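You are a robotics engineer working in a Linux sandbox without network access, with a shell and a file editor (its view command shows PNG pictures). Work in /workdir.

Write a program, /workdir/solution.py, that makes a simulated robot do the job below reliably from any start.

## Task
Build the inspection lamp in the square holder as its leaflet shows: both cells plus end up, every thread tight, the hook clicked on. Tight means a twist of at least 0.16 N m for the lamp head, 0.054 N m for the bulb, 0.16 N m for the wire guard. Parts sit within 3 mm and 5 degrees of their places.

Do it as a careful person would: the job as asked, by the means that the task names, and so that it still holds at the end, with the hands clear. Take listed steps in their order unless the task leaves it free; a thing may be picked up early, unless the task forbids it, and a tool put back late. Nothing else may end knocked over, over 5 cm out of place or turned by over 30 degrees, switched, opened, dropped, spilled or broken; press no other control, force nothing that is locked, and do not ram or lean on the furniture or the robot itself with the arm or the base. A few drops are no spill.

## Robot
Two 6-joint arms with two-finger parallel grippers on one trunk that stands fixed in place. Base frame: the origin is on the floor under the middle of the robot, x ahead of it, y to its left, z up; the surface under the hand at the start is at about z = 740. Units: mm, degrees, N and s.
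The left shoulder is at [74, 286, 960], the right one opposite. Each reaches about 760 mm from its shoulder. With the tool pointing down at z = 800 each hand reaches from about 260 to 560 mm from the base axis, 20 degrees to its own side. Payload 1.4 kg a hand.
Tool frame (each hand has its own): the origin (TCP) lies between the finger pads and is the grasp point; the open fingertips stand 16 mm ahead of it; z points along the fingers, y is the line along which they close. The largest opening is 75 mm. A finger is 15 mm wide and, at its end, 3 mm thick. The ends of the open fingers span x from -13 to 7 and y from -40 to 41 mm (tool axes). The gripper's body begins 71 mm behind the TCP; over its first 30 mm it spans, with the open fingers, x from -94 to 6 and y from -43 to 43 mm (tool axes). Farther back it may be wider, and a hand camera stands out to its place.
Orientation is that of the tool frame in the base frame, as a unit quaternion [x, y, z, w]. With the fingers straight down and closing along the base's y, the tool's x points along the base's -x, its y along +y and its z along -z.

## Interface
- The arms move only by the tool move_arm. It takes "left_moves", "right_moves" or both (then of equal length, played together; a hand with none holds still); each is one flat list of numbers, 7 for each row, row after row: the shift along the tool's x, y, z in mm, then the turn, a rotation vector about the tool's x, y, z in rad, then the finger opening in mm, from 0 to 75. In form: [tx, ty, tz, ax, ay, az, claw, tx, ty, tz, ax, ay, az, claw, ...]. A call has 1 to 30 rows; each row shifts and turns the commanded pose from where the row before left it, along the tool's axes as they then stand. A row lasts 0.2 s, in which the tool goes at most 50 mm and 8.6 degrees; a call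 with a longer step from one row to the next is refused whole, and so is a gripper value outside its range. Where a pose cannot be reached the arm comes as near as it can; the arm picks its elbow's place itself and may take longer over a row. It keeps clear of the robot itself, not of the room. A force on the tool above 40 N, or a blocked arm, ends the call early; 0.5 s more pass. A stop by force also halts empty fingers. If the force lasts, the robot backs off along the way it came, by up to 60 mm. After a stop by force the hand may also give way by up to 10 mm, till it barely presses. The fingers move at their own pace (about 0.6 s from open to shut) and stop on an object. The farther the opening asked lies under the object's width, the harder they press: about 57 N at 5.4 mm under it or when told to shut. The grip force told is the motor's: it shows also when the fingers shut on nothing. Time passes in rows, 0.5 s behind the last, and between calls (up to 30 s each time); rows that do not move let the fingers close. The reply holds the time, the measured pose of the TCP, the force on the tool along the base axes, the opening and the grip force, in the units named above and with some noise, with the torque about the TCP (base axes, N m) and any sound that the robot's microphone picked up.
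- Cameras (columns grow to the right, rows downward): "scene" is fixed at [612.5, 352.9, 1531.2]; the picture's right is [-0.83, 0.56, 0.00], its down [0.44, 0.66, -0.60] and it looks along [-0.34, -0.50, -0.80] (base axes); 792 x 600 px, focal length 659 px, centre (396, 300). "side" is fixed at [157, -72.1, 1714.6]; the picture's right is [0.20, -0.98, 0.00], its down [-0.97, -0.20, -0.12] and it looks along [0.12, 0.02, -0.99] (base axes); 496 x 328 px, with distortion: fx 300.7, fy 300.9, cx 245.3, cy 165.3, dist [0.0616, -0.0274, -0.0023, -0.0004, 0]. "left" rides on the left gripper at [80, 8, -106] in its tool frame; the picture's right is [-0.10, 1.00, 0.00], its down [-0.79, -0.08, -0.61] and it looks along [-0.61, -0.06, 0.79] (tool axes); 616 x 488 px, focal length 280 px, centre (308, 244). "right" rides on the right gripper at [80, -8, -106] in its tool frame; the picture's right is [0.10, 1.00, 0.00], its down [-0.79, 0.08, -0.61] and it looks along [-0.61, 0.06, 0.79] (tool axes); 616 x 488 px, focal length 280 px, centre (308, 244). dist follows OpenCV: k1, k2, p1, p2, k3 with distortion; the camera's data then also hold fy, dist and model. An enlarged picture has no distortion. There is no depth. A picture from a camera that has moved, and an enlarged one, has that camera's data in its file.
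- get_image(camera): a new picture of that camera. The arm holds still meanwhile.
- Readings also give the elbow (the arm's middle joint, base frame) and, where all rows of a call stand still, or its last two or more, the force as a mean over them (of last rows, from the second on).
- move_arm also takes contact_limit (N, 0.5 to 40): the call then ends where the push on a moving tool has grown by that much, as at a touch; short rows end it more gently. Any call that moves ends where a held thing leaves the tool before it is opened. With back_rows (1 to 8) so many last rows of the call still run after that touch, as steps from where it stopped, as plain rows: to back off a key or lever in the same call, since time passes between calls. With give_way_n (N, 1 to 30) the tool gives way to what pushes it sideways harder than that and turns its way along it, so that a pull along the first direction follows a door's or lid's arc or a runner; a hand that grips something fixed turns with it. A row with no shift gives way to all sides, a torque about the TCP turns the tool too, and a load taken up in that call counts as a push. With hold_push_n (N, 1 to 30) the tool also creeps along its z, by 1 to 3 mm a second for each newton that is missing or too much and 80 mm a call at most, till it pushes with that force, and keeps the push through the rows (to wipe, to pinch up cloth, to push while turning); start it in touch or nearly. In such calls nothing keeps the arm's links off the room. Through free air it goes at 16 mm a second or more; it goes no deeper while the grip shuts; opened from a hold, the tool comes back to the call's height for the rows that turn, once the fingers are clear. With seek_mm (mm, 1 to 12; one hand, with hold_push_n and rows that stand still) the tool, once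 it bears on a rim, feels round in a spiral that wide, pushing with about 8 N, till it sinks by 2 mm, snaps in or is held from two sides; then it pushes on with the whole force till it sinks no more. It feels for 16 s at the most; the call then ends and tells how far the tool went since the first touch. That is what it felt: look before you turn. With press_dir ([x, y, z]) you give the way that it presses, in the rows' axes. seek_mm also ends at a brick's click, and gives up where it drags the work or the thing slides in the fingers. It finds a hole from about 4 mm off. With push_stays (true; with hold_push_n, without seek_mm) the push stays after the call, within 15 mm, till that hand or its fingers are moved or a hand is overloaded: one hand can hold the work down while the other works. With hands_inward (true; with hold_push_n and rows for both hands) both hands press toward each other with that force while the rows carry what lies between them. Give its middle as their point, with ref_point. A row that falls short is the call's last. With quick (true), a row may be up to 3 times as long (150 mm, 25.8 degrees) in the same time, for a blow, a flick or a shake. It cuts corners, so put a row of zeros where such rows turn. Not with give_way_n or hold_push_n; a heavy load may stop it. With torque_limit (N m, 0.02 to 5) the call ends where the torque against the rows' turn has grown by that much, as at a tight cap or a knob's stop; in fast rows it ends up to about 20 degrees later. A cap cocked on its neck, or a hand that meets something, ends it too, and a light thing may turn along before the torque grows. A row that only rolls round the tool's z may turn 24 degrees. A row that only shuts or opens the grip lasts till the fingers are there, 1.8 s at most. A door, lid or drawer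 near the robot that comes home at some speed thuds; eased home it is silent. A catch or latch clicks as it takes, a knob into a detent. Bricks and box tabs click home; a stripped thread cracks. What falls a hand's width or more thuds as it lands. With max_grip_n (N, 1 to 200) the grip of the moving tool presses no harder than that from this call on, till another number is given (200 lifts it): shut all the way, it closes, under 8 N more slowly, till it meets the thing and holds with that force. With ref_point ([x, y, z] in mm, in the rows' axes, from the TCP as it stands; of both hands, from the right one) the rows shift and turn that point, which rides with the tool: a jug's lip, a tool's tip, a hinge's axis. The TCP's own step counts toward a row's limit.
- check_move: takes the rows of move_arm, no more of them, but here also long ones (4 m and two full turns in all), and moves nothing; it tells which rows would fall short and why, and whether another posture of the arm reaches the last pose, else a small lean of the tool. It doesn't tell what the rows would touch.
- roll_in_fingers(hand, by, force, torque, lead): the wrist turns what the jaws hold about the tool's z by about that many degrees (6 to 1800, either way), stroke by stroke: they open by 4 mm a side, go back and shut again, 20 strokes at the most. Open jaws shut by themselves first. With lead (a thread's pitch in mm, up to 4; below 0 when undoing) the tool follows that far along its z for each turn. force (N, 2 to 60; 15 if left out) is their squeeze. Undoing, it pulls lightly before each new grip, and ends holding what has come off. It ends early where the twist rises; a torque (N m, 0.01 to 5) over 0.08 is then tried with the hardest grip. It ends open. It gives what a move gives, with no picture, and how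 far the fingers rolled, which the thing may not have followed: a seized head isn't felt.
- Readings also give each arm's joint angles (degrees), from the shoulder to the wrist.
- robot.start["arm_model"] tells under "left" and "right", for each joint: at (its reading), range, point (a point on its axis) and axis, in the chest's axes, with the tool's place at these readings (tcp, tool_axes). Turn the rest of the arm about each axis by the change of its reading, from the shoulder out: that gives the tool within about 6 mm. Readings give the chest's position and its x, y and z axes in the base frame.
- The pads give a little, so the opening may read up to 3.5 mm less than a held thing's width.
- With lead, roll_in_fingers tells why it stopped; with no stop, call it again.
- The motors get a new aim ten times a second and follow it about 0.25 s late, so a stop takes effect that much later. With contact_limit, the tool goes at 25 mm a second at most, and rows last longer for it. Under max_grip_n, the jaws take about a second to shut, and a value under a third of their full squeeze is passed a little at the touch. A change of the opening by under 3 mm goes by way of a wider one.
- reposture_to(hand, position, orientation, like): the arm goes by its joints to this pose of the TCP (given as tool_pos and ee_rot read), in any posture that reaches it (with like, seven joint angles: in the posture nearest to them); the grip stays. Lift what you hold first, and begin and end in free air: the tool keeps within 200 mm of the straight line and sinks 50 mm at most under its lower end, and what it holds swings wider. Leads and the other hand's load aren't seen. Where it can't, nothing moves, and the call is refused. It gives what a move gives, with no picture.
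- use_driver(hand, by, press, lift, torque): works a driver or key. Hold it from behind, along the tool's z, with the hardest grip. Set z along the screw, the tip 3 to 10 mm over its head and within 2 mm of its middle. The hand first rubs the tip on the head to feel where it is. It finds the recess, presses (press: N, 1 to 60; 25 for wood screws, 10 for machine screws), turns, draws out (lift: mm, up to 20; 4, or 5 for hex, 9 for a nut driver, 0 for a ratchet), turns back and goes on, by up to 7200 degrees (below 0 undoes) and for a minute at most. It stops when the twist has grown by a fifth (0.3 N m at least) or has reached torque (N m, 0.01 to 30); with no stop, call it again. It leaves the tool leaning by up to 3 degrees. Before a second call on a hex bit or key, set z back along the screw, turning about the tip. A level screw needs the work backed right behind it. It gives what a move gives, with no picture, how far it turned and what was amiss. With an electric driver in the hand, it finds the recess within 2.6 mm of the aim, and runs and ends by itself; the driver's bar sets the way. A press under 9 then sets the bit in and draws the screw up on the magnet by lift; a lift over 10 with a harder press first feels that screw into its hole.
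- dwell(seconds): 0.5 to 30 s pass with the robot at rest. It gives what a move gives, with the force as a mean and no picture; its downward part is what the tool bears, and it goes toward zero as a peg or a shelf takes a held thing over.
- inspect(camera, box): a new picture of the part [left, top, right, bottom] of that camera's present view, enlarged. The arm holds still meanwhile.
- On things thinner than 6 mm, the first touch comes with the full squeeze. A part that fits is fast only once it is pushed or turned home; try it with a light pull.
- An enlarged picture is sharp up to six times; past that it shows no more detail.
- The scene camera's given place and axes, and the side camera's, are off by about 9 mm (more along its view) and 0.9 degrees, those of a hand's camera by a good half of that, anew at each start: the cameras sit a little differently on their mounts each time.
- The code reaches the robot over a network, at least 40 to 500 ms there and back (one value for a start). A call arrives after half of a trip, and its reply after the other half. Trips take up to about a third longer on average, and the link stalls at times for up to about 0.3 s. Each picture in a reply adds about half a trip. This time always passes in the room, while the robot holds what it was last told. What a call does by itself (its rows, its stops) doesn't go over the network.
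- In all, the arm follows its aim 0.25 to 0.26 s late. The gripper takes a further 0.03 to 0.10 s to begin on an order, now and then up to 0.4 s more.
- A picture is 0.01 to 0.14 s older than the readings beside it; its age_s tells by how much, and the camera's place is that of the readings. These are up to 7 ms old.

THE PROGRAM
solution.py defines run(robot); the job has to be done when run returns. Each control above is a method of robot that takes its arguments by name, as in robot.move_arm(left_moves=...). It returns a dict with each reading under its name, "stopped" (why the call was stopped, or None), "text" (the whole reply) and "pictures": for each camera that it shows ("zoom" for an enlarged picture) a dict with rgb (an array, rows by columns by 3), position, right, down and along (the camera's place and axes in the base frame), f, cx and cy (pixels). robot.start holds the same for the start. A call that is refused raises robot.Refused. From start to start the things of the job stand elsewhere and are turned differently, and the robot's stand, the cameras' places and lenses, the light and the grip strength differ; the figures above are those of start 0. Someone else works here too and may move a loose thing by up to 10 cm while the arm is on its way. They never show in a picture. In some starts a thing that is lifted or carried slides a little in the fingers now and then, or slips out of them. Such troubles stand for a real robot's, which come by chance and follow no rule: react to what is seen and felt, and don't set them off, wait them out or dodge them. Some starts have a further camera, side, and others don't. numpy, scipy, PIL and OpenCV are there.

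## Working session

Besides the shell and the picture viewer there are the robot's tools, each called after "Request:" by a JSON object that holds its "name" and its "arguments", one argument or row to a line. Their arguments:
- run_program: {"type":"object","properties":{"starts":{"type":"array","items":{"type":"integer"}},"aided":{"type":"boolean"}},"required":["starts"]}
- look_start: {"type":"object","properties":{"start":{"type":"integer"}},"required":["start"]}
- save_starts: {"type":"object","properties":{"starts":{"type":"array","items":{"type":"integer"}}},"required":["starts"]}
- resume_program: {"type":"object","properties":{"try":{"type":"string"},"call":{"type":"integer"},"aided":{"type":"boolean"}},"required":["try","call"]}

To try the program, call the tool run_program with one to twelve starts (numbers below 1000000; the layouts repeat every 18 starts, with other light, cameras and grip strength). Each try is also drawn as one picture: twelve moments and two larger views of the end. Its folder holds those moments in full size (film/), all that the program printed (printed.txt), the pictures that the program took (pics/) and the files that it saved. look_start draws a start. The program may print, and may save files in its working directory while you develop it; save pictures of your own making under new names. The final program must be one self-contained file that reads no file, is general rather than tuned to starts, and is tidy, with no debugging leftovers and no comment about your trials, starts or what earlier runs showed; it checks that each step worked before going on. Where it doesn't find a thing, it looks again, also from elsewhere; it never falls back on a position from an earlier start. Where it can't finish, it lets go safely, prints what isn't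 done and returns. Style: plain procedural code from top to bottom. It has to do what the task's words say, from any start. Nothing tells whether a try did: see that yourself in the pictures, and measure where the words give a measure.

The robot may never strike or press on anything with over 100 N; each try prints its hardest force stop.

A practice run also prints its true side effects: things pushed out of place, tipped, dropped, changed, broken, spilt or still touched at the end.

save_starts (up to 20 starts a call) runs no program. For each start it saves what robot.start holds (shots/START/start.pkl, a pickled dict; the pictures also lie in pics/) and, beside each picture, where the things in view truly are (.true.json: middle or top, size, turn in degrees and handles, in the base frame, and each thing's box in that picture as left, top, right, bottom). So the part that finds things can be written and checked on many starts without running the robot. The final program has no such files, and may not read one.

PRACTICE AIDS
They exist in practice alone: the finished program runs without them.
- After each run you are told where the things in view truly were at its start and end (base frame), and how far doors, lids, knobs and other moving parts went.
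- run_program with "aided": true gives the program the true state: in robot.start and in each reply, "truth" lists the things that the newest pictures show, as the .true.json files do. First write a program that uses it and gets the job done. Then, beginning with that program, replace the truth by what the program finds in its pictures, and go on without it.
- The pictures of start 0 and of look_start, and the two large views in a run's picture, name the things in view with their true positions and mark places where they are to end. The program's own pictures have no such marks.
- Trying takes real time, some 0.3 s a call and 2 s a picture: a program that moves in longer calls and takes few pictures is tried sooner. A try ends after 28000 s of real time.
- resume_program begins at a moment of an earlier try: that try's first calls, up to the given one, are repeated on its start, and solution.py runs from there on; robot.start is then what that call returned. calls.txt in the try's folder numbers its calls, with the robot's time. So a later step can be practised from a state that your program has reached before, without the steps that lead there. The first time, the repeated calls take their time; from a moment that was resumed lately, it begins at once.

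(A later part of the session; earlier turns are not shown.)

```bash
cd /workdir; cat src/e_vision.py src/f_search.py
```

```text
# ---------------------------------------------------------------- fitting outlines to pictures

def view_of(camera, picture):
    rgb = picture['rgb']
    return dict(camera='camera ' + camera, rgb=rgb, f=picture['f'], size=np.array(rgb.shape[1::-1]), maps={},
                centre=np.array([picture['cx'], picture['cy']]) - .5,
                tone=cv2.GaussianBlur(np.sqrt(rgb.astype(np.float32) + 8), (0, 0), .7))


def project(view, points):
    return points[..., :2] / np.maximum(points[..., 2:], 5) * view['f'] + view['centre']


def sample(image, uv):
    uv = uv.astype(np.float32)
    return cv2.remap(image, uv[..., 0], uv[..., 1], cv2.INTER_LINEAR, borderMode=cv2.BORDER_REPLICATE)


def in_picture(view, T, dots):
    """Where outline points fall, the normals there, and which of them the picture holds."""
    points = carry(T, dots[:, :3])
    uv = project(view, points)
    tangent = unit(project(view, points + dots[:, 3:6] @ T[:3, :3].T * .1) - uv + 1e-9)
    return uv, tangent[:, ::-1] * (1, -1), ((uv > 3) & (uv < view['size'] - 4)).all(1) & (points[:, 2] > 20)


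def leverage(view, T, points, normals):
    """How far points go along these normals in the picture, for each small motion of their body."""
    seen = carry(T, points)
    g = np.c_[normals, -(normals * seen[:, :2]).sum(1) / seen[:, 2]] * view['f'] / seen[:, 2:] @ T[:3, :3]
    return np.c_[g, np.cross(points, g)]


def edge_maps(view, shrink):
    """How much each pixel of the shrunk picture stands out as an edge, in eight directions."""
    if shrink not in view['maps']:
        tone = cv2.resize(view['tone'], None, fx=1 / shrink, fy=1 / shrink, interpolation=cv2.INTER_AREA)
        gx, gy = (cv2.Sobel(tone, cv2.CV_32F, i, 1 - i) / 4 for i in (1, 0))
        xx, xy, yy = ((a * b).sum(2) for a, b in ((gx, gx), (gx, gy), (gy, gy)))
        maps = []
        for a in np.arange(8) * np.pi / 8:
            c, s = float(np.cos(a)), float(np.sin(a))
            across = np.abs(c * c * xx + 2 * c * s * xy + s * s * yy)
            edge = np.tanh(np.sqrt(across) / 1.5) * (across / (xx + yy + 1e-3)) ** 2
            maps.append(cv2.GaussianBlur(edge, (0, 0), .9) - .7 * cv2.GaussianBlur(edge, (0, 0), 4))
        view['maps'][shrink] = np.array(maps)
    return view['maps'][shrink]


def direction_bins(normals):
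    return np.round(np.arctan2(normals[..., 1], normals[..., 0]) * 8 / np.pi).astype(int) % 8


def guesses(view, T, C, dots, shrink, count=3):
    """The likeliest poses within the doubt C, by sliding the outline over the picture."""
    middle = dots[:, :3].mean(0)
    G = leverage(view, T, np.array([middle, middle]), np.eye(2))
    spread = G @ C @ G.T + np.eye(2) * shrink ** 2
    gain = C @ G.T @ inverse(spread)
    reach = int(min(3.5 * np.sqrt(spread.diagonal().max()) / shrink, 90))
    shifts = np.stack(np.meshgrid(*[np.arange(-reach, reach + 1) * shrink] * 2), -1)
    unlikely = (shifts @ inverse(spread) * shifts).sum(-1)
    maps = np.pad(edge_maps(view, shrink), ((0, 0), (2 * reach,) * 2, (2 * reach,) * 2))
    values, vectors = np.linalg.eigh(C - gain @ G @ C)
    root = vectors * np.sqrt(np.abs(values))
    J = leverage(view, T, dots[:, :3], in_picture(view, T, dots)[1]) @ root / shrink
    tries = int(min(np.prod(1 + 2 * np.linalg.svd(J, compute_uv=False) / np.sqrt(len(J))), 80))
    found = []
    for z in np.r_[np.zeros((1, 6)), np.random.default_rng(0).normal(0, 1.2, (tries, 6))]:
        uv, normals, _ = in_picture(view, T @ motion(root @ z), dots)
        corner = np.round((uv + .5) / shrink - .5).astype(int) + reach
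        near = ((corner >= 0) & (corner < np.array(maps.shape[:0:-1]) - 2 * reach)).all(1)
        score = -.004 * (unlikely + z @ z)
        for k, (u, v) in zip(direction_bins(normals[near]), corner[near]):
            score += maps[k, v:v + 2 * reach + 1, u:u + 2 * reach + 1] / len(dots)
        best = np.unravel_index(score.argmax(), score.shape)
        found.append((score[best], root @ z + gain @ shifts[best]))
    return [T @ motion(step) for _, step in sorted(found, key=lambda f: -f[0])[:count]]


def nearest_edges(view, uv, normals, width):
    """The offset of the best edge across each outline point, and how clear that edge is."""
    reach = int(2 * width + 2)
    offsets = np.arange(-reach - 1, reach + 2)
    across = uv[:, None] + normals[:, None] * offsets[:, None]
    line = sum(sample(view['tone'], across + k * normals[:, None, ::-1] * (1, -1)) for k in (-1.5, 0, 1.5)) / 3
    slope = np.linalg.norm(line[:, 2:] - line[:, :-2], axis=2)
    before, here, after = slope[:, :-2], slope[:, 1:-1], slope[:, 2:]
    merit = ((here >= before) & (here > after)) * np.tanh(here / 1.5) * np.exp(-.5 * (offsets[2:-2] / width) ** 2)
    best = np.arange(len(uv)), merit.argmax(1)
    a, b, c = before[best], here[best], after[best]
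    offset = offsets[2:-2][best[1]] + np.clip(.5 * (a - c) / np.minimum(a - 2 * b + c, -1e-6), -.5, .5)
    return offset, np.clip((b - .2) / .5, 0, 1) * (merit[best] > 0)


def refine(view, prior, C, T, dots, widths):
    """Draw an outline onto the edges near it. Gives the pose, the evidence for it and the share that fits."""
    line, per_mm = dots[:, 6].astype(int), view['f'] / np.linalg.norm(carry(T, dots[:, :3].mean(0)))
    lines = (line == np.unique(line)[:, None]).astype(float)
    bias = np.hypot(dots[:, 7] * per_mm, .2)
    scatter = np.hypot(.5, .5 * bias)
    for width in widths:
        uv, normals, shown = in_picture(view, T, dots)
        offset, clear = nearest_edges(view, uv, normals, width)
        J, off, step = leverage(view, T, dots[:, :3], normals), step_of(inverse(prior) @ T), np.zeros(6)
        for _ in range(3):
            miss = (offset - J @ step) / np.hypot(.5 * width, bias)
            w = clear * shown / (1 + miss ** 2) ** 2 / (scatter ** 2 + (width - 1) ** 2)
            A = np.c_[J, offset]
            sums = lines @ (A * w[:, None])
            both = A.T @ (A * w[:, None]) - sums.T @ (sums / (lines @ w + (lines / bias ** 2).max(1))[:, None])
            weight, pull = both[:6, :6], both[:6, 6]
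            step = np.linalg.solve(np.eye(6) + C @ weight, C @ pull - off)
        T = T @ motion(step)
    fits = clear * shown * np.exp(-.5 * ((offset - J @ step) / np.hypot(.8, bias)) ** 2)
    odd = (off + step) @ np.linalg.solve(C + np.diag(doubts(.1, .1, .1, .1) ** 2), off + step)
    return dict(pose=T, weight=weight, pull=pull - weight @ step, odd=odd, shown=shown.mean(),
                share=fits.sum() / max(shown.sum(), 20))


def fit(view, shape, T, C, others=()):
    """The best fit of a shape that is expected at T in the camera's frame, or None if it is not in view."""
    per_mm = view['f'] / np.linalg.norm(T[:3, 3])
    dots = outline(shape, T, 3 / per_mm, others)
    uv, _, shown = in_picture(view, T, dots)
    if shown.sum() < 20:
        return None
    shrink = int(np.clip(np.ptp(uv[shown], axis=0).mean() / 80, 1, 4))
    dots = dots[shown][::1 + shown.sum() // 250]
    fits = [refine(view, T, C, guess, dots, (1 + shrink, 1 + shrink / 2, 1.5, 1))
            for guess in guesses(view, T, C, dots, shrink)]
    best = max(fits, key=lambda f: f['share'] - .004 * f['odd'])['pose']
    dots = outline(shape, best, 3 / per_mm, others)
    return refine(view, T, C, best, dots, (1.5, 1, 1)) if len(dots) >= 20 else None


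def things():
    return [name for name in BODY if kind_of(name) in SHAPE]


def shape_of(name):
    return SHAPE.get(kind_of(name)) or fingers(ARM[BODY[name]['parent']]['opening'])


def in_the_way(camera, name):
    """The shapes that may hide a body from a camera, with their poses in its frame. The milky globe hides what is
    far behind it, but not the parts of the lamp that it is put on."""
    eye = inverse(pose_of(camera))
    sight, others = carry(eye, place_of(name) + 30 * UP), []
    for other in [*things(), 'fingers left', 'fingers right']:
        T, reach = eye @ pose_of(other), 220 if kind_of(other) == 'fingers' else 140
        near = np.linalg.norm(np.cross(T[:3, 3], unit(sight))) < reach and T[2, 3] < sight[2] + reach
        if near and other != name and (other != 'globe' or BODY[other]['parent'] == 'table'):
            others.append((shape_of(other), T))
    return others


def fit_body(view, name):
    T, _, C = relation(view['camera'], name)
    found = fit(view, shape_of(name), T, C, in_the_way(view['camera'], name))
    return found if found and found['odd'] < 40 else dict(share=0)


def fit_widely(view, name, found):
    """Fit again on the guess that the body is turned, has slid or is just farther off; keep a clearly better fit."""
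    body, bar = BODY[name], max(.5, found['share'] + .08)
    best = before = STATE['cov'], body['pose']
    held, laden = body['parent'] in HANDS, any(other['parent'] == name for other in BODY.values())
    for change in attitudes(name)[:1 if laden else None] + held * [frame(-UP * slide) for slide in (8, 16, 24)]:
        STATE['cov'], body['pose'] = before
        displace(name, change)
        loosen(name, doubts(0, 0, 0, yaw_doubt(name, 10)))
        if held:
            slid(name, 4, 7)
        else:
            loosen(name, doubts(3, 0, 1, 0))
            loosen(BODY[view['camera']]['parent'], np.r_[np.full(6, .5 * DEG), SLOP])
        wider = fit_body(view, name)
        if wider['share'] > bar:
            bar, found, best = wider['share'], wider, (STATE['cov'], body['pose'])
    STATE['cov'], body['pose'] = best
    return found


def measure(view, name, enough=.4, widely=False):
    """Fit a body in a picture and, if it fits, tell the filter. Gives the share of its outline that fits."""
    found = fit_body(view, name)
    if widely and found['share'] < (.72 if name in PERIOD else .6):
        found = fit_widely(view, name, found)
    if found['share'] >= enough:
        absorb(view['camera'], name, found['pose'], found['weight'], found['pull'])
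    return found['share']



# ---------------------------------------------------------------- searching the table

# Colours as the logarithms of red to green, of blue to green and of green, each less the mat's.
PAINT = dict(mat=(0, 0, 0), plain=(.16, .13, 0), black=(.25, .2, -1.5), orange=(1.05, -.8, -.7), red=(1.25, 0, -1),
             blue=(-.25, .65, -.8), wood=(.45, -.2, .2))
# Each thing's colour, and rings (radius, height) just inside its skin on which that colour shows.
LOOKS = dict(holder=('plain', (28, 5), (47, 3)), handle=('orange', (16, 20), (15, 55), (15, 80)),
             head=('black', (22, 5), (22, 20)), stand=('wood', (19, 20)), guard=('plain', (25, 9), (8, 79)),
             cell=('blue', (10, 3), (10, 18)), hook=('red', (9, 3), (9, 14)),
             globe=('plain', (16, 3), (16, 30), (14, 58)), bulb=('plain', (4, 8), (10, 30), (9, 43)),
             reflector=('plain', (14, 4), (14, 13)))
# The table is searched in square patches: half their side, and their middles.
PATCH, PATCHES = 140, [np.array([x, y, TABLE]) for x in (300, 520) for y in (-230, 0, 230)]


def paint_map(view):
    """The number of the nearest paint for each pixel, or 99 at the border and where a known thing is."""
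    if 'paints' not in view:
        red, green, blue = np.moveaxis(2 * np.log(view['tone'][1:-1, 1:-1]), -1, 0)
        colour = np.dstack([red - green, blue - green, green])
        mat = (colour[..., 0] < -.08) & (colour[..., 1] < -.1)
        colour -= np.median(colour[mat], 0) if mat.any() else 0
        paints = np.argmin([(colour - paint) ** 2 @ (1, 1, .03) for paint in PAINT.values()], 0)
        view.update(paints=np.pad(paints.astype(np.uint8), 1, constant_values=99), known=set())
    for name in set(things()) - view['known']:
        T = relation(view['camera'], name)[0]
        seen = carry(T, outline(shape_of(name), T, 4)[:, :3])
        if seen[:, 2].min() > 20:
            cv2.fillConvexPoly(view['paints'], cv2.convexHull(project(view, seen).astype(np.int32)), 99)
        view['known'].add(name)
    return view['paints']


def coloured_spots(view, paints, eye, kind, attitude, middle):
    """The few places in a patch of the table where a thing's colour shows amid the mat's."""
    steps = np.arange(-PATCH, PATCH, 3.0)
    places = middle + np.stack(np.meshgrid(steps, steps, 0), -1).reshape(-1, 3)
    (paint, *rings), seen, shares = LOOKS[kind], carry(eye, places).astype(np.float32), []
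    for wanted, more in ((paint, 0), ('mat', 9)):
        probes = [(x, y, z) for r, z in rings for x, y in arc(0, 0, r + more, r + more, 0, 315, 8)]
        uv = project(view, seen[:, None] + (carry(attitude, probes) @ eye[:3, :3].T).astype(np.float32))
        shares.append(sample((paints == list(PAINT).index(wanted)).astype(np.float32), uv).mean(1))
    score = (shares[0] + shares[1]) * (shares[0] > dict(cell=.15, holder=.3).get(kind, .55)) * (shares[1] > .2)
    score = cv2.blur(score.reshape(len(steps), -1), (3, 3))
    peaks = np.flatnonzero((score == cv2.dilate(score, np.ones((7, 7)))) & (score > .2))
    return places[peaks[np.argsort(-score.ravel()[peaks])[:3]]]


def best_nearby(view, eye, kind, pose):
    """Slide an outline a little over the table. Gives the best edge score and the pose for it."""
    T = eye @ pose
    per_mm = view['f'] / np.linalg.norm(T[:3, 3])
    shrink = int(np.clip(round(per_mm * .9), 1, 4))
    dots = outline(SHAPE[kind], T, 2.5)
    dots = dots[::1 + len(dots) // 120]
    steps = np.arange(-10, 10, shrink / per_mm)
    shifts = np.stack(np.meshgrid(steps, steps, 0), -1).reshape(-1, 3)
    uv = project(view, carry(T, dots[:, :3]) + (shifts @ eye[:3, :3].T)[:, None])
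    maps, (u, v) = edge_maps(view, shrink), np.moveaxis(((uv + .5) / shrink).astype(int), -1, 0)
    inside = (u >= 0) & (v >= 0) & (u < maps.shape[2]) & (v < maps.shape[1])
    score = (maps[direction_bins(in_picture(view, T, dots)[1]), v * inside, u * inside] * inside).mean(1)
    return score.max(), frame(shifts[score.argmax()]) @ pose


def search(scans, name, toppled):
    """Look for a standing or toppled thing in the pictures of some patches of the table. If it is there, enter it."""
    kind, eye, tries = kind_of(name), inverse(pose_of(scans[0][0]['camera'])), []
    for view, middle in scans:
        paints = paint_map(view)
        tries += [(*best_nearby(view, eye, kind, frame(place) @ attitude), attitude, view)
                  for attitude in (toppled_attitudes if toppled else attitudes)(kind)
                  for place in coloured_spots(view, paints, eye, kind, attitude, middle)]
    finds, yaw, unrest = [], 12 if toppled else yaw_doubt(name, 12), toppled * doubts(.3, 0, 2, yaw_doubt(name, 12))
    for score, pose, attitude, view in sorted(tries, key=lambda t: -t[0])[:8 if toppled else 4]:
        sight, A = inverse(eye @ pose)[:3, 3], adjoint(inverse(attitude))
        C = A @ np.diag(doubts(1.5, .3, .7, yaw) ** 2) @ A.T + np.diag(unrest ** 2)
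        found = score > .12 and fit(view, SHAPE[kind], eye @ pose, C + np.pad(np.outer(sight, sight), (0, 3)) / 4400)
        if found and found['shown'] > .9 and found['share'] > (.7 if toppled else .5 if kind == 'globe' else .62):
            finds.append((found, pose, attitude, view))
    if finds:
        found, pose, attitude, view = max(finds, key=lambda find: find[0]['share'])
        add_body(name, 'table', inverse(pose_of('table')) @ pose @ inverse(attitude), doubts(40, .1, .1, 2 * yaw))
        displace(name, attitude)
        loosen(name, unrest)
        absorb(view['camera'], name, found['pose'], found['weight'], found['pull'])
```

```bash
cd /workdir; cat src/g_plan.py src/h_move.py; cat dev/mk.sh dev/w.py dev/q13.py
```

```text
# ---------------------------------------------------------------- planning

# How high over its foot the fingertips take a part, its width there, and the squeeze.
GRIP = dict(handle=(70, 36.8, 25), cell=(35, 26.1, 20), head=(4, 51.4, 25), reflector=(6, 32.3, 12),
            bulb=(30, 24.9, 12), globe=(28, 38.4, 14), guard=(2.5, 55, 25), hook=(3, 23.6, 40))
# The corners of a fingertip and the middle of the pads, in the tool's frame.
TIPS, PAD = np.array([(7, 0, 16), (-3.6, 0, 16)]), np.array([-1.0, 0.0, 7.0])
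# The front and the top of the robot's shelf, and how far from it the robot itself keeps the gripper's body.
SHELF, SHELF_MARGIN = (152, 890), 21
# The things that one cylinder fits badly, as several: their place along the thing's y, radius and height.
BULK = dict(holder=[(0, 34, 29), (-24, 37, 5), (24, 37, 5)], handle=[(0, 26, 27), (0, 19, 109)])
SWINGS = np.arange(-130, 131, 10) * DEG


def opening_for(name):
    return min(75, GRIP[kind_of(name)][1] + 24)


def grip_pose(name, foot, heading, tilt):
    """The tool's pose for holding a part whose foot is at this place."""
    axes, along = leaning(heading, tilt), pose_of(name)[:3, 2] if lies(name) else UP
    return frame(foot + along * (GRIP[kind_of(name)][0] + ((PAD - TIPS) @ axes[2]).max()) - axes @ PAD, axes)


def backed(T, distance):
    return T @ frame(-distance * UP)


def held_by(hand):
    return next((name for name in things() if BODY[name]['parent'] == hand), None)


def hand_balls(opening, load=None):
    """Balls that cover the hand and its load, in the tool's frame: x, y, z and radius."""
    finger = [(4, 1.5, 13, 3), (-6, 1.5, 13, 3), (1, 3, -6, 6), (-18, 3, -6, 6), (-3, 7, -30, 10), (-33, 7, -30, 10),
              (-7, 14, -58, 14), (-40, 14, -58, 14), (-75, 14, -62, 14)]
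    balls = [(x, side * (y + opening / 2), z, r) for x, y, z, r in finger for side in (-1, 1)]
    balls += [(x, y, -78, 18) for x in (-10, -42, -74) for y in (-27, 0, 27)]
    balls += [(-44, 0, -120, 32), (-44, 0, -178, 62), (15, 0, -122, 14), (45, 0, -122, 14), (88, 0, -121, 27)]
    if load:
        radius, height = SIZE[kind_of(load)]
        ring = [(x, y, z) for x, y in arc(0, 0, radius - 3, radius - 3, 0, 315, 8) for z in (3, height / 2)]
        balls += [(*point, 4) for point in carry(BODY[load]['pose'], ring)]
    return np.array(balls)


def obstacles(skip=()):
    """The things that stand about, and last the robot's trunk, as cylinders: x, y, radius and top."""
    rows = []
    for name in things():
        if BODY[name]['parent'] not in HANDS and name not in skip:
            for aside, radius, height in BULK.get(name, [(0, *SIZE[kind_of(name)])]):
                for part in (0, .5, 1) if lies(name) else (1,):
                    x, y, top = carry(pose_of(name), (0, aside, part * height))
                    rows.append((x, y, radius, top + radius * lies(name)))
    return np.array(rows + [(0, 0, 100, 2000)])


def gap(out, above):
    return np.where((out > 0) & (above > 0), np.hypot(out, above), np.maximum(out, above))


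def clearance(poses, forearm, balls, cylinders, shelf):
    """The least distance of the hand and forearm from these cylinders, the shelf and the table."""
    centres = np.concatenate([poses[..., :3, :3] @ balls[:, :3].T + poses[..., :3, 3:], forearm], -1)
    (x, y, z), radii = np.moveaxis(centres, -2, 0), np.r_[balls[:, 3], 48, 42]
    out = np.hypot(x[..., None] - cylinders[:, 0], y[..., None] - cylinders[:, 1]) - cylinders[:, 2]
    gaps = np.minimum(gap(out, z[..., None] - cylinders[:, 3]).min(-1), gap(x - shelf, z - SHELF[1]))
    return (np.minimum(gaps, z - TABLE + 25 * (radii < 7)) - radii).min(-1)


def room(hand, poses, balls, cylinders):
    """For each pose, the least distance from everything and the joints' least reserve in degrees."""
    q, found = postures(hand, poses)
    joints, read = chain(hand, q)[1], q - BODY[hand]['pose'][:6]
    reserve = np.minimum(read - ARM[hand]['range'][:, 0], ARM[hand]['range'][:, 1] - read).min(-1) / DEG
    forearm = np.stack([joints[..., 3, :], .3 * joints[..., 2, :] + .7 * joints[..., 3, :]], -1)
    body, as_read = balls[(balls[:, 0] < 0) & (balls[:, 2] < -50)], chain(hand, read)[0]
    free = np.minimum(clearance(poses, forearm, balls, cylinders, SHELF[0]),
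                      clearance(as_read, forearm, body, cylinders[-1:], SHELF[0] + SHELF_MARGIN))
    return free, np.where(found, np.minimum(reserve, read[..., 2] / DEG - 15), -99)


def outward(hand, place):
    out = place - ARM[hand]['points'][0]
    return np.arctan2(out[1], out[0])


def ease(hand, poses, opening, skip=()):
    """A mark for each row of poses: under 0 where it cannot be done, 1 where there is room to spare."""
    free, reserve = room(hand, np.array(poses), hand_balls(opening), obstacles(skip))
    return np.minimum(np.minimum((free - 3) / 20, (reserve - 2) / 8), 1).min(-1)


def route(hand, goal, opening):
    """Poses along a short way to the goal that keeps clear of everything, or None."""
    start = aimed(hand)
    balls, cylinders = hand_balls(opening, held_by(hand)), obstacles()
    stops = [start, goal]
    for T in (start, goal):
        stops += [raised(T, up) for up in (30, 70, 120, 180)]
        stops += [raised(backed(T, back), up) for back, up in ((50, 0), (100, 0), (100, 60))]
        stops += [frame((ahead, 0, up)) @ T for ahead, up in ((40, 40), (80, 90))]
    facing = heading_of(goal)
    for bearing in np.arange(-30, 80, 20) * DEG * np.sign(-ARM[hand]['points'][0, 1]):
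        for out, height in ((290, 960), (380, 900), (380, 1020), (460, 930), (460, 1010)):
            place = ARM[hand]['points'][0] * (1, 1, 0) + spin(bearing) @ (out, 0, height)
            stops += [frame(place, spin(bearing - facing) @ goal[:3, :3]), frame(place, leaning(bearing, 20 * DEG))]
    free, reserve = room(hand, np.array(stops), balls, cylinders)
    least_free, least_reserve = min(8, free[:2].min() - 2), min(2, reserve[:2].min() - 1)
    cost = np.array([[np.linalg.norm((A - B)[:3] * (60, 60, 60, 1)) + 10 for A in stops] for B in stops])
    cost[:, (free < least_free) | (reserve < least_reserve)] = np.inf
    legs = {}
    while reserve[1] > 0:
        length, before = dijkstra(cost, indices=0, return_predecessors=True)
        if np.isinf(length[1]):
            break
        way = [1]
        while way[0]:
            way.insert(0, before[way[0]])
        untried = [leg for leg in zip(way, way[1:]) if leg not in legs]
        if not untried:
            return np.concatenate([legs[leg] for leg in zip(way, way[1:])])
        for i, j in untried:
            legs[i, j] = between(stops[i], stops[j], 20)
            leg_free, leg_reserve = room(hand, legs[i, j], balls, cylinders)
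            blocked = leg_free.min() < least_free or leg_reserve.min() < least_reserve
            cost[i, j] += np.inf if blocked else 4 * np.maximum(0, 35 - leg_free).sum()
    return None


def ease_of_holds(hand, name, holds, rise, skip=()):
    """The mark of each tool pose for taking or leaving a part."""
    ways = [[T, backed(T, 30), backed(T, 60), raised(T, rise)] for T in holds]
    return ease(hand, ways, opening_for(name), [name, *skip])


def swing_range(marks, middle):
    """The first and last of the headings that can be swung through from one of them."""
    blocked = np.flatnonzero(np.r_[True, (marks < .3) | (np.abs(SWINGS) > 61 * DEG), True]) - 1
    return min(blocked[blocked <= middle].max() + 1, middle), max(blocked[blocked >= middle].min() - 1, middle)


def plan_transfer(name, foot, rise, lamp=()):
    """The hand, tilt and headings that best take a part from where it is to a place on the lamp or the table."""
    source, options = pose_of(name), []
    turn, screwed = np.arctan2(source[1, 0], source[0, 0]), lamp and name in THREAD
    for hand in HANDS:
        picks, puts = outward(hand, source[:3, 3]) + SWINGS, outward(hand, foot) + SWINGS
        for tilt in np.arange(35 if name == 'guard' else 10 if lamp else -30, 51, 5) * DEG:
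            takes = [grip_pose(name, source[:3, 3], heading, tilt) for heading in picks]
            gives = [grip_pose(name, foot, heading, tilt) for heading in puts]
            take = ease_of_holds(hand, name, takes, *((12, lamp) if name in lamp else (35,)))
            give = ease_of_holds(hand, name, gives, rise, lamp)
            if name == 'hook':
                take = np.minimum(take, 2 * np.abs(np.cos(picks - turn)) - .6)
            mark = np.minimum.outer(take, give)
            if name in lamp:
                mark[~np.eye(len(SWINGS), dtype=bool)] = -1
            elif name == 'handle' and lamp:
                amiss = (turn + puts - picks[:, None] - heading_of(pose_of('holder')) + 45 * DEG) % (90 * DEG)
                mark[np.abs(amiss - 45 * DEG) > 5.01 * DEG] = -1
            merit = mark + .1 * (take[:, None] + give) - .1 * SWINGS[:, None] ** 2 - .2 * SWINGS ** 2
            i, j = np.unravel_index(np.where(mark > 0, merit, -9).argmax(), mark.shape)
            first, last = swing_range(ease_of_holds(hand, name, gives, 12, lamp), j) if screwed else (j, j)
            if mark[i, j] > (.25 if lamp else 0) and last - first >= (4 if screwed else 0):
                bonus = .06 * (last - first) - abs(tilt / DEG - 25) / 200 + .12 * (hand == STATE['busy'])
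                plan = dict(hand=hand, tilt=tilt, pick=picks[i], put=puts[j], swing=(puts[last], puts[first]))
                options.append((merit[i, j] + bonus - .3 * STATE['failed'].count((name, hand, tilt)), plan, takes[i]))
    options.sort(key=lambda option: -option[0])
    return next((plan for _, plan, hold in options
                 if route(plan['hand'], backed(hold, 60), opening_for(name)) is not None), None)


def plan_righting(name):
    """A grip on a toppled part, as far from the side of its top as can be, so that it can be stood up."""
    x, y = pose_of(name)[:2, 2]
    for tilt in np.arange(45, -31, -5) * DEG:
        plans = [dict(hand=hand, pick=np.arctan2(-way * y, -way * x), tilt=way * tilt)
                 for hand in HANDS for way in (1, -1) if (name, hand, way * tilt) not in STATE['failed']]
        holds = [grip_pose(name, place_of(name), plan['pick'], plan['tilt']) for plan in plans]
        marks = np.array([ease_of_holds(plan['hand'], name, [hold], 35)[0] for plan, hold in zip(plans, holds)])
        for k in np.argsort(-marks):
            if marks[k] > .1 and route(plans[k]['hand'], backed(holds[k], 60), opening_for(name)) is not None:
                return plans[k]
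    return None


def free_spots():
    """Places on the mat round the holder, the roomiest first."""
    spots = place_of('holder') + [(x, y, 0) for x in range(-150, 91, 30) for y in range(-180, 181, 30)]
    cylinders = obstacles()
    space = (np.linalg.norm(spots[:, None, :2] - cylinders[:, :2], axis=2) - cylinders[:, 2]).min(1)
    merit = np.minimum(space, 80) - np.abs(spots[:, 0] - 420) / 8
    return [spots[i] for i in np.argsort(-merit) if space[i] > 40 and spots[i, 0] > 290][:15]

# ---------------------------------------------------------------- moving and looking

FRICTION = np.array([.17, .4, -.35, .37, .25, .2]) * DEG


def play(hand, poses, opening=None, shake=0, **options):
    """Run the tool through these true poses. Shaking the joints keeps their friction from holding them back."""
    arm = ARM[hand]
    openings = np.broadcast_to(arm['told'] if opening is None else opening, len(poses))
    q = postures(hand, np.array(poses))[0] - BODY[hand]['pose'].reshape(2, 6).sum(0)
    aims = chain(hand, q + np.outer(shake * (-1) ** np.arange(len(q)), FRICTION))[0]
    for first in range(0, len(aims), 30):
        rows, before = [], arm['aim']
        for aim, arm['told'] in zip(aims[first:first + 30], openings[first:]):
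            rows += [*step_of(inverse(arm['aim']) @ aim).round(6).tolist(), float(arm['told'])]
            arm['aim'] = aim
        try:
            reply = STATE['robot'].move_arm(**{hand + '_moves': rows}, **options)
        except STATE['robot'].Refused as refusal:
            arm['aim'] = before
            raise Trouble(f'a move was refused: {refusal}')
        note_readings(reply)
        if reply['stopped'] or 'out of reach' in reply['text']:
            arm['aim'] = arm['read']
            if 'torque grew' in (reply['stopped'] or ''):
                break
            raise Trouble(f"the {hand} arm stopped: {reply['stopped'] or 'out of reach'}")
    return reply


def aimed(hand):
    """The true pose that the hand was last sent to."""
    return chain(hand, postures(hand, ARM[hand]['aim'])[0] + BODY[hand]['pose'].reshape(2, 6).sum(0))[0]


def glide(hand, goal, opening=None, stride=8, **options):
    return play(hand, between(aimed(hand), goal, stride), opening, **options)


def settle(hand, goal):
    """Go the last bit to a goal in free air, and learn how far the arm rests from its aim."""
    arm, way = ARM[hand], list(between(aimed(hand), goal, 5, 2 * DEG))
    way += [goal] * max(6, 12 - len(way))
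    play(hand, way, shake=np.minimum(np.arange(len(way))[::-1] * .22, 2.4))
    arm['aim'] = arm['aim'] @ motion(.7 * step_of(inverse(arm['aim']) @ arm['read']))


def travel(hand, goal, opening=None):
    way = route(hand, goal, max(opening or 0, ARM[hand]['opening']))
    if way is None:
        raise Trouble(f'there is no clear way for the {hand} hand')
    play(hand, [*way, goal], opening)


def back_off(hand, up=0):
    """Draw the open hand back along its fingers, and then up, as far as the arm can follow."""
    back = backed(aimed(hand), 60)
    way = np.r_[between(aimed(hand), back, 8), between(back, raised(back, up), 15)]
    free, reserve = room(hand, way, hand_balls(75), obstacles()[-1:])
    way = way[np.cumprod((free > min(0, free[0] - 1)) & (reserve > min(0, reserve[0] - 1))) > 0]
    if len(way):
        play(hand, way)


def park(hand):
    side = np.sign(ARM[hand]['points'][0, 1])
    travel(hand, frame((290, side * 450, 980), leaning(side * 30 * DEG, 10 * DEG)), 75)


def take_turn(hand):
    """Make way for a hand, or with None for the scene camera."""
    if STATE['busy'] not in (None, hand):
        park(STATE['busy'])
    STATE['busy'] = hand


def grip(hand, opening, force=200):
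    return play(hand, [aimed(hand)], opening, max_grip_n=force)


def snap(camera, points=None, margin=0):
    """A picture of a camera's whole view, or enlarged to these points; None if they lie outside it."""
    robot, lens = STATE['robot'], STATE['lens'][camera]
    if points is None:
        return view_of(camera, robot.get_image(camera=camera)['pictures'][camera])
    seen = carry(inverse(pose_of('camera ' + camera)), points)
    uv = project(lens, seen)
    pad = margin * lens['f'] / max(seen[:, 2].mean(), 50)
    low, high = np.maximum(uv.min(0) - pad, 0), np.minimum(uv.max(0) + pad, lens['size'])
    if (high - low < 8).any():
        return None
    half = lens['size'] / 2 * np.clip(((high - low) / lens['size']).max(), 1 / 6, 1)
    middle = np.clip((low + high) / 2, half, lens['size'] - half)
    box = np.r_[middle - half, middle + half].round().astype(int).tolist()
    return view_of(camera, robot.inspect(camera=camera, box=box)['pictures']['zoom'])


def bounds(name, low=0, high=999):
    """Points round a body, or round its stretch between two heights."""
    radius, height = SIZE[kind_of(name)]
    return carry(pose_of(name), [(x, y, z) for x, y in arc(0, 0, radius, radius, 0, 315, 8)
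                                 for z in (max(low, 0), min(high, height))])


def look(camera, names, points=None):
    """Measure these bodies in one enlarged picture. Gives the share of each outline that fits."""
    points = np.vstack([bounds(name) for name in names]) if points is None else points
    doubt = max(np.sqrt(relation('camera ' + camera, name)[2][:2, :2].trace()) for name in names)
    view = snap(camera, points, 3 + 2 * doubt)
    return [measure(view, name, widely=camera in HANDS and i < 2) if view else 0 for i, name in enumerate(names)]

#!/bin/sh
cd /workdir; cat src/*.py > dev/core.py; cat dev/core.py dev/dbg.py > dev/lib.py
if [ -n "$1" ]; then cd dev; cat lib.py "$@" > ../solution.py; fi
import traceback
DEV['echo']=0
def rel(base,name):
    T,_,C=relation(base,name);R=T[:3,:3]
    return 'at %s tilt %s sd %s'%(T[:3,3].round(2),(R[:2,2]/DEG).round(1),np.sqrt((R@C[:3,:3]@R.T).diagonal()).round(2))
def tr(*n):
    try: return ' '.join('%s%s z%s t%s y%s'%(a,b[:2],c[0],d,e) for a,b,c,d,e in true_of(*n))
    except Exception: return ''
def _wrap(fn,after=None,before=None):
    f=globals()[fn]
    def g(*a,**k):
        if before: before(*a,**k)
        r=f(*a,**k)
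        if after: after(r,*a,**k)
        return r
    globals()[fn]=g
def _plan(p): return None if p is None else '%s tilt %d pick %d put %d swing %d..%d'%(p['hand'],round(p['tilt']/DEG),p['pick']/DEG,p['put']/DEG,p['swing'][0]/DEG,p['swing'][1]/DEG)
_wrap('look_at_joint',lambda r,h,n:say('joint',h,n,np.round(r,2),rel(FIT[n]['base'],n),'|',tr(kind_of(n)) if n[:4]!='cell' else ''))
_wrap('jiggle',lambda r,h,g,rad:say('jiggle r',rad,held_by(h),rel(FIT[held_by(h)]['base'],held_by(h))[:48] if FIT[held_by(h)]['base'] in BODY else '',DEV['last'].get(h+'_contact_force')))
_wrap('grip',lambda r,h,o,f=200:say('gripped',ARM[h]['opening'],r[h+'_gripper_force']) if not o else 0)
_wrap('plan_transfer',lambda r,n,f,*a:say('PLAN',n,place_of(n).round(),'->',f.round(),_plan(r),'cpu %d'%time.process_time()))
_wrap('search',lambda r,s,n,l:say('FOUND',n,'LYING'*l,s[0][0]['camera'],place_of(n).round(),'|',tr(kind_of(n))) if n in BODY else 0)
_wrap('seen_at',lambda r,c,n,*a:say('seen_at',n,r))
_wrap('go_to_viewpoint',lambda r,c,l:say('viewpoint',c,l,r,'t',DEV.get('t'),'cpu %d'%time.process_time()))
for _n in ('move_aside','set_down','empty_hand','find_again','screw','work_in','press_on','check_seat','bring','pick_up','park'):
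    _wrap(_n,before=lambda *a,_n=_n:say('>>',_n,[x for x in a if isinstance(x,str)],'t',DEV.get('t')))
def _ck(n):
    DEV['k']=DEV.get('k',0)+1;say('PART',n,'t',DEV.get('t'));keep('%d'%DEV['calls'])
_wrap('add_part',lambda r,n:say('DONE',n),_ck)
_T=Trouble
class Trouble(_T):
    def __init__(s,m): _T.__init__(s,m);say('TROUBLE',m,'|',tr(*[k for k in SHAPE if k in m]))
_run=run
def run(robot):
    try: _run(Spy(robot))
    except BaseException:
        print(traceback.format_exc());_print(traceback.format_exc()[-600:])
    L=open('log.txt').read().split('\n')
    _print('; '.join(l.split('TROUBLE')[1].split('|')[0].strip() for l in L if 'TROUBLE' in l)[:400],'||',[l for l in L if l.startswith('The ')],'t',DEV.get('t'))
_wrap('plan_righting',lambda r,n:say('RIGHT',n,place_of(n).round(),r and (r['hand'],round(r['pick']/DEG),round(r['tilt']/DEG))))
_wrap('find_spot',lambda r,h,n:say('SPOT',n,place_of('spot').round(),(np.array(r)/DEG).round()))
_build=build
def build():
    for name in ('hook','bulb','globe'):
        try:
            plan=next(filter(None,(plan_transfer(name,s,35) for s in free_spots()[:4])),None)
            if not plan: continue
            hand=plan['hand'];pick_up(name,plan);done=False
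            for lean in np.array([55,48,-55,-48,40,-40])*DEG:
                for place in free_spots():
                    choose_spot(place);hs=outward(hand,place)+SWINGS
                    m=ease_of_holds(hand,name,[over_spot(name,5,h,lean) for h in hs],35)
                    if m.max()>.3 and route(hand,over_spot(name,30,hs[m.argmax()],lean),30) is not None: done=True;break
                if done: break
            h=hs[m.argmax()];travel(hand,over_spot(name,30,h,lean));settle(hand,over_spot(name,5,h,lean))
            grip(hand,75);del BODY[name];back_off(hand,30);STATE['robot'].dwell(seconds=3);snap(hand)
            say('DROP',name,round(lean/DEG),[t for t in DEV['truth'] if KEY.get(t['name'])==kind_of(name)])
            survey([name],1)
        except _T as e: say('X',e)
    _build()
```

```bash
cd /workdir; for s in 3 9 12; do echo == $s; grep "DROP\|FOUND\|seen_at\|^X\|TROUBLE" runs/030_start$s/log.txt | cut -c1-420 | head -32; done
```

```text
== 3
[11] FOUND holder  camera scene [460.  47. 740.] | 
[12] FOUND handle  camera scene [611.  26. 740.] | handle[616.0, 17.0] z740.0 t0 y124.0
[13] FOUND head  camera scene [593. 239. 740.] | head[602.0, 229.0] z740.0 t0 y12.0
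[14] FOUND stand  camera scene [355. -45. 740.] | 
[15] FOUND guard  camera scene [ 459. -108.  740.] | guard[463.0, -116.0] z740.0 t0 y-123.0
[16] FOUND cell 1  camera scene [327. 288. 740.] | cell[473.0, 178.0] z740.0 t0 y125.0 cell[337.0, 282.0] z740.0 t0 y-18.0
[17] FOUND cell 2  camera scene [465. 187. 740.] | cell[473.0, 178.0] z740.0 t0 y125.0 cell[337.0, 282.0] z740.0 t0 y-18.0
[18] FOUND hook  camera scene [313. 173. 740.] | hook[322.0, 167.0] z740.0 t0 y-174.0
[19] FOUND bulb  camera scene [554. 125. 740.] | bulb[560.0, 115.0] z740.0 t0 y-147.0
[20] FOUND reflector  camera scene [621. -48. 740.] | reflector[624.0, -58.0] z740.0 t0 y-37.0
[22] seen_at globe False
[31] seen_at globe False
[40] seen_at globe False
[49] FOUND globe  camera right [ 341. -124.  740.] | globe[343.0, -129.0] z740.0 t0 y108.0
[67] DROP hook 55 [{'name': 'swivel hook', 'centre': [355.0, 106.0, 752.0], 'size': [29.0, 24.0, 55.0], 'yaw': 19.0, 'tilt': 88, 'foot_top_z': [733.0, 772.0]}]
[76] seen_at hook False
[85] seen_at hook False
[94] seen_at hook False
[104] seen_at hook False
[113] seen_at hook False
[122] seen_at hook False
[131] seen_at hook True
[148] DROP bulb 55 [{'name': 'bulb', 'centre': [364.0, 154.0, 753.0], 'size': [25.0, 25.0, 51.0], 'yaw': 133.0, 'tilt': 90, 'foot_top_z': [735.0, 770.0]}]
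[158] seen_at bulb False
[167] seen_at bulb False
[176] seen_at bulb False
[186] seen_at bulb False
[195] seen_at bulb False
[204] seen_at bulb False
[213] seen_at bulb False
[223] seen_at bulb False
[232] seen_at bulb False
== 9
[11] FOUND holder  camera scene [397.  41. 740.] | 
[12] FOUND handle  camera scene [ 252. -169.  740.] | handle[266.0, -167.0] z740.0 t0 y120.0
[13] FOUND stand  camera scene [293. -51. 740.] | 
[14] FOUND guard  camera scene [ 341. -165.  740.] | guard[356.0, -165.0] z740.0 t0 y-171.0
[15] FOUND cell 1  camera scene [403. 322. 740.] | cell[427.0, 319.0] z740.0 t0 y114.0 cell[411.0, 148.0] z740.0 t0 y-94.0
[16] FOUND cell 2  camera scene [389. 150. 740.] | cell[427.0, 319.0] z740.0 t0 y114.0 cell[411.0, 148.0] z740.0 t0 y-94.0
[17] FOUND hook  camera scene [491.  30. 740.] | hook[510.0, 27.0] z740.0 t0 y115.0
[18] FOUND bulb  camera scene [315.  50. 740.] | bulb[333.0, 52.0] z740.0 t0 y-117.0
[19] FOUND reflector  camera scene [338. 186. 740.] | reflector[360.0, 187.0] z740.0 t0 y93.0
[28] FOUND head  camera left [349. -63. 740.] | head[362.0, -63.0] z740.0 t0 y-63.0
[29] FOUND globe  camera left [472. -48. 740.] | globe[488.0, -53.0] z740.0 t0 y54.0
[54] DROP hook 55 [{'name': 'swivel hook', 'centre': [513.0, 256.0, 750.0], 'size': [29.0, 24.0, 55.0], 'yaw': -24.0, 'tilt': 96, 'foot_top_z': [730.0, 770.0]}]
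[63] seen_at hook False
[72] seen_at hook False
[81] seen_at hook False
[91] seen_at hook False
[100] seen_at hook False
[109] seen_at hook False
[118] seen_at hook True
[135] DROP bulb 55 [{'name': 'bulb', 'centre': [468.0, 248.0, 753.0], 'size': [25.0, 25.0, 51.0], 'yaw': 31.0, 'tilt': 90, 'foot_top_z': [737.0, 768.0]}]
[144] seen_at bulb False
[153] seen_at bulb False
[162] seen_at bulb False
[172] seen_at bulb False
[181] seen_at bulb False
[190] seen_at bulb False
[199] seen_at bulb False
[208] seen_at bulb False
[218] seen_at bulb False
[227] seen_at bulb False
[235] FOUND bulb LYING camera scene [479. 229. 752.] | bulb[468.0, 248.0] z737.0 t90 y31.0
[253] DROP globe 55 [{'name': 'lamp globe', 'centre': [514.0, -14.0, 759.0], 'size': [38.0, 38.0, 68.0], 'yaw': 173.0, 'tilt': 90, 'foot_top_z': [738.0, 781.0]}]
== 12
[11] FOUND handle  camera scene [417. 162. 739.] | handle[429.0, 165.0] z740.0 t0 y-54.0
[12] FOUND head  camera scene [577. 242. 740.] | head[587.0, 245.0] z740.0 t0 y127.0
[13] FOUND stand  camera scene [349. -53. 740.] | 
[14] FOUND guard  camera scene [ 520. -173.  740.] | guard[532.0, -169.0] z740.0 t0 y164.0
[15] FOUND cell 1  camera scene [353.   9. 740.] | cell[461.0, 327.0] z740.0 t0 y108.0 cell[364.0, 10.0] z740.0 t0 y-5.0
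[16] FOUND cell 2  camera scene [452. 326. 740.] | cell[461.0, 327.0] z740.0 t0 y108.0 cell[364.0, 10.0] z740.0 t0 y-5.0
[17] FOUND hook  camera scene [ 421. -110.  740.] | hook[432.0, -109.0] z740.0 t0 y-75.0
[18] FOUND bulb  camera scene [413. 228. 740.] | bulb[422.0, 229.0] z740.0 t0 y-72.0
[19] FOUND reflector  camera scene [595.   4. 740.] | reflector[605.0, 6.0] z740.0 t0 y179.0
[28] FOUND holder  camera left [470.  40. 740.] | 
[30] seen_at globe False
[38] FOUND globe  camera left [574. -72. 740.] | globe[573.0, -72.0] z740.0 t0 y41.0
[60] DROP hook 55 [{'name': 'swivel hook', 'centre': [426.0, -190.0, 750.0], 'size': [29.0, 24.0, 55.0], 'yaw': 177.0, 'tilt': 96, 'foot_top_z': [733.0, 767.0]}]
[69] seen_at hook False
[78] seen_at hook False
[87] seen_at hook False
[97] seen_at hook False
[106] seen_at hook False
[115] seen_at hook False
[124] seen_at hook True
[141] DROP bulb 55 [{'name': 'bulb', 'centre': [409.0, -142.0, 753.0], 'size': [25.0, 25.0, 51.0], 'yaw': 101.0, 'tilt': 90, 'foot_top_z': [738.0, 767.0]}]
[151] seen_at bulb False
[160] seen_at bulb False
[169] seen_at bulb False
[179] seen_at bulb False
[188] seen_at bulb False
[197] seen_at bulb False
[206] seen_at bulb False
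[216] seen_at bulb False
[225] seen_at bulb False
[233] FOUND bulb LYING camera scene [ 437. -139.  752.] | bulb[409.0, -142.0] z738.0 t90 y101.0
[252] DROP globe 55 [{'name': 'lamp globe', 'centre': [353.0, 71.0, 759.0], 'size': [38.0, 38.0, 68.0], 'yaw': 14.0, 'tilt': 90, 'foot_top_z': [737.0, 781.0]}]
```

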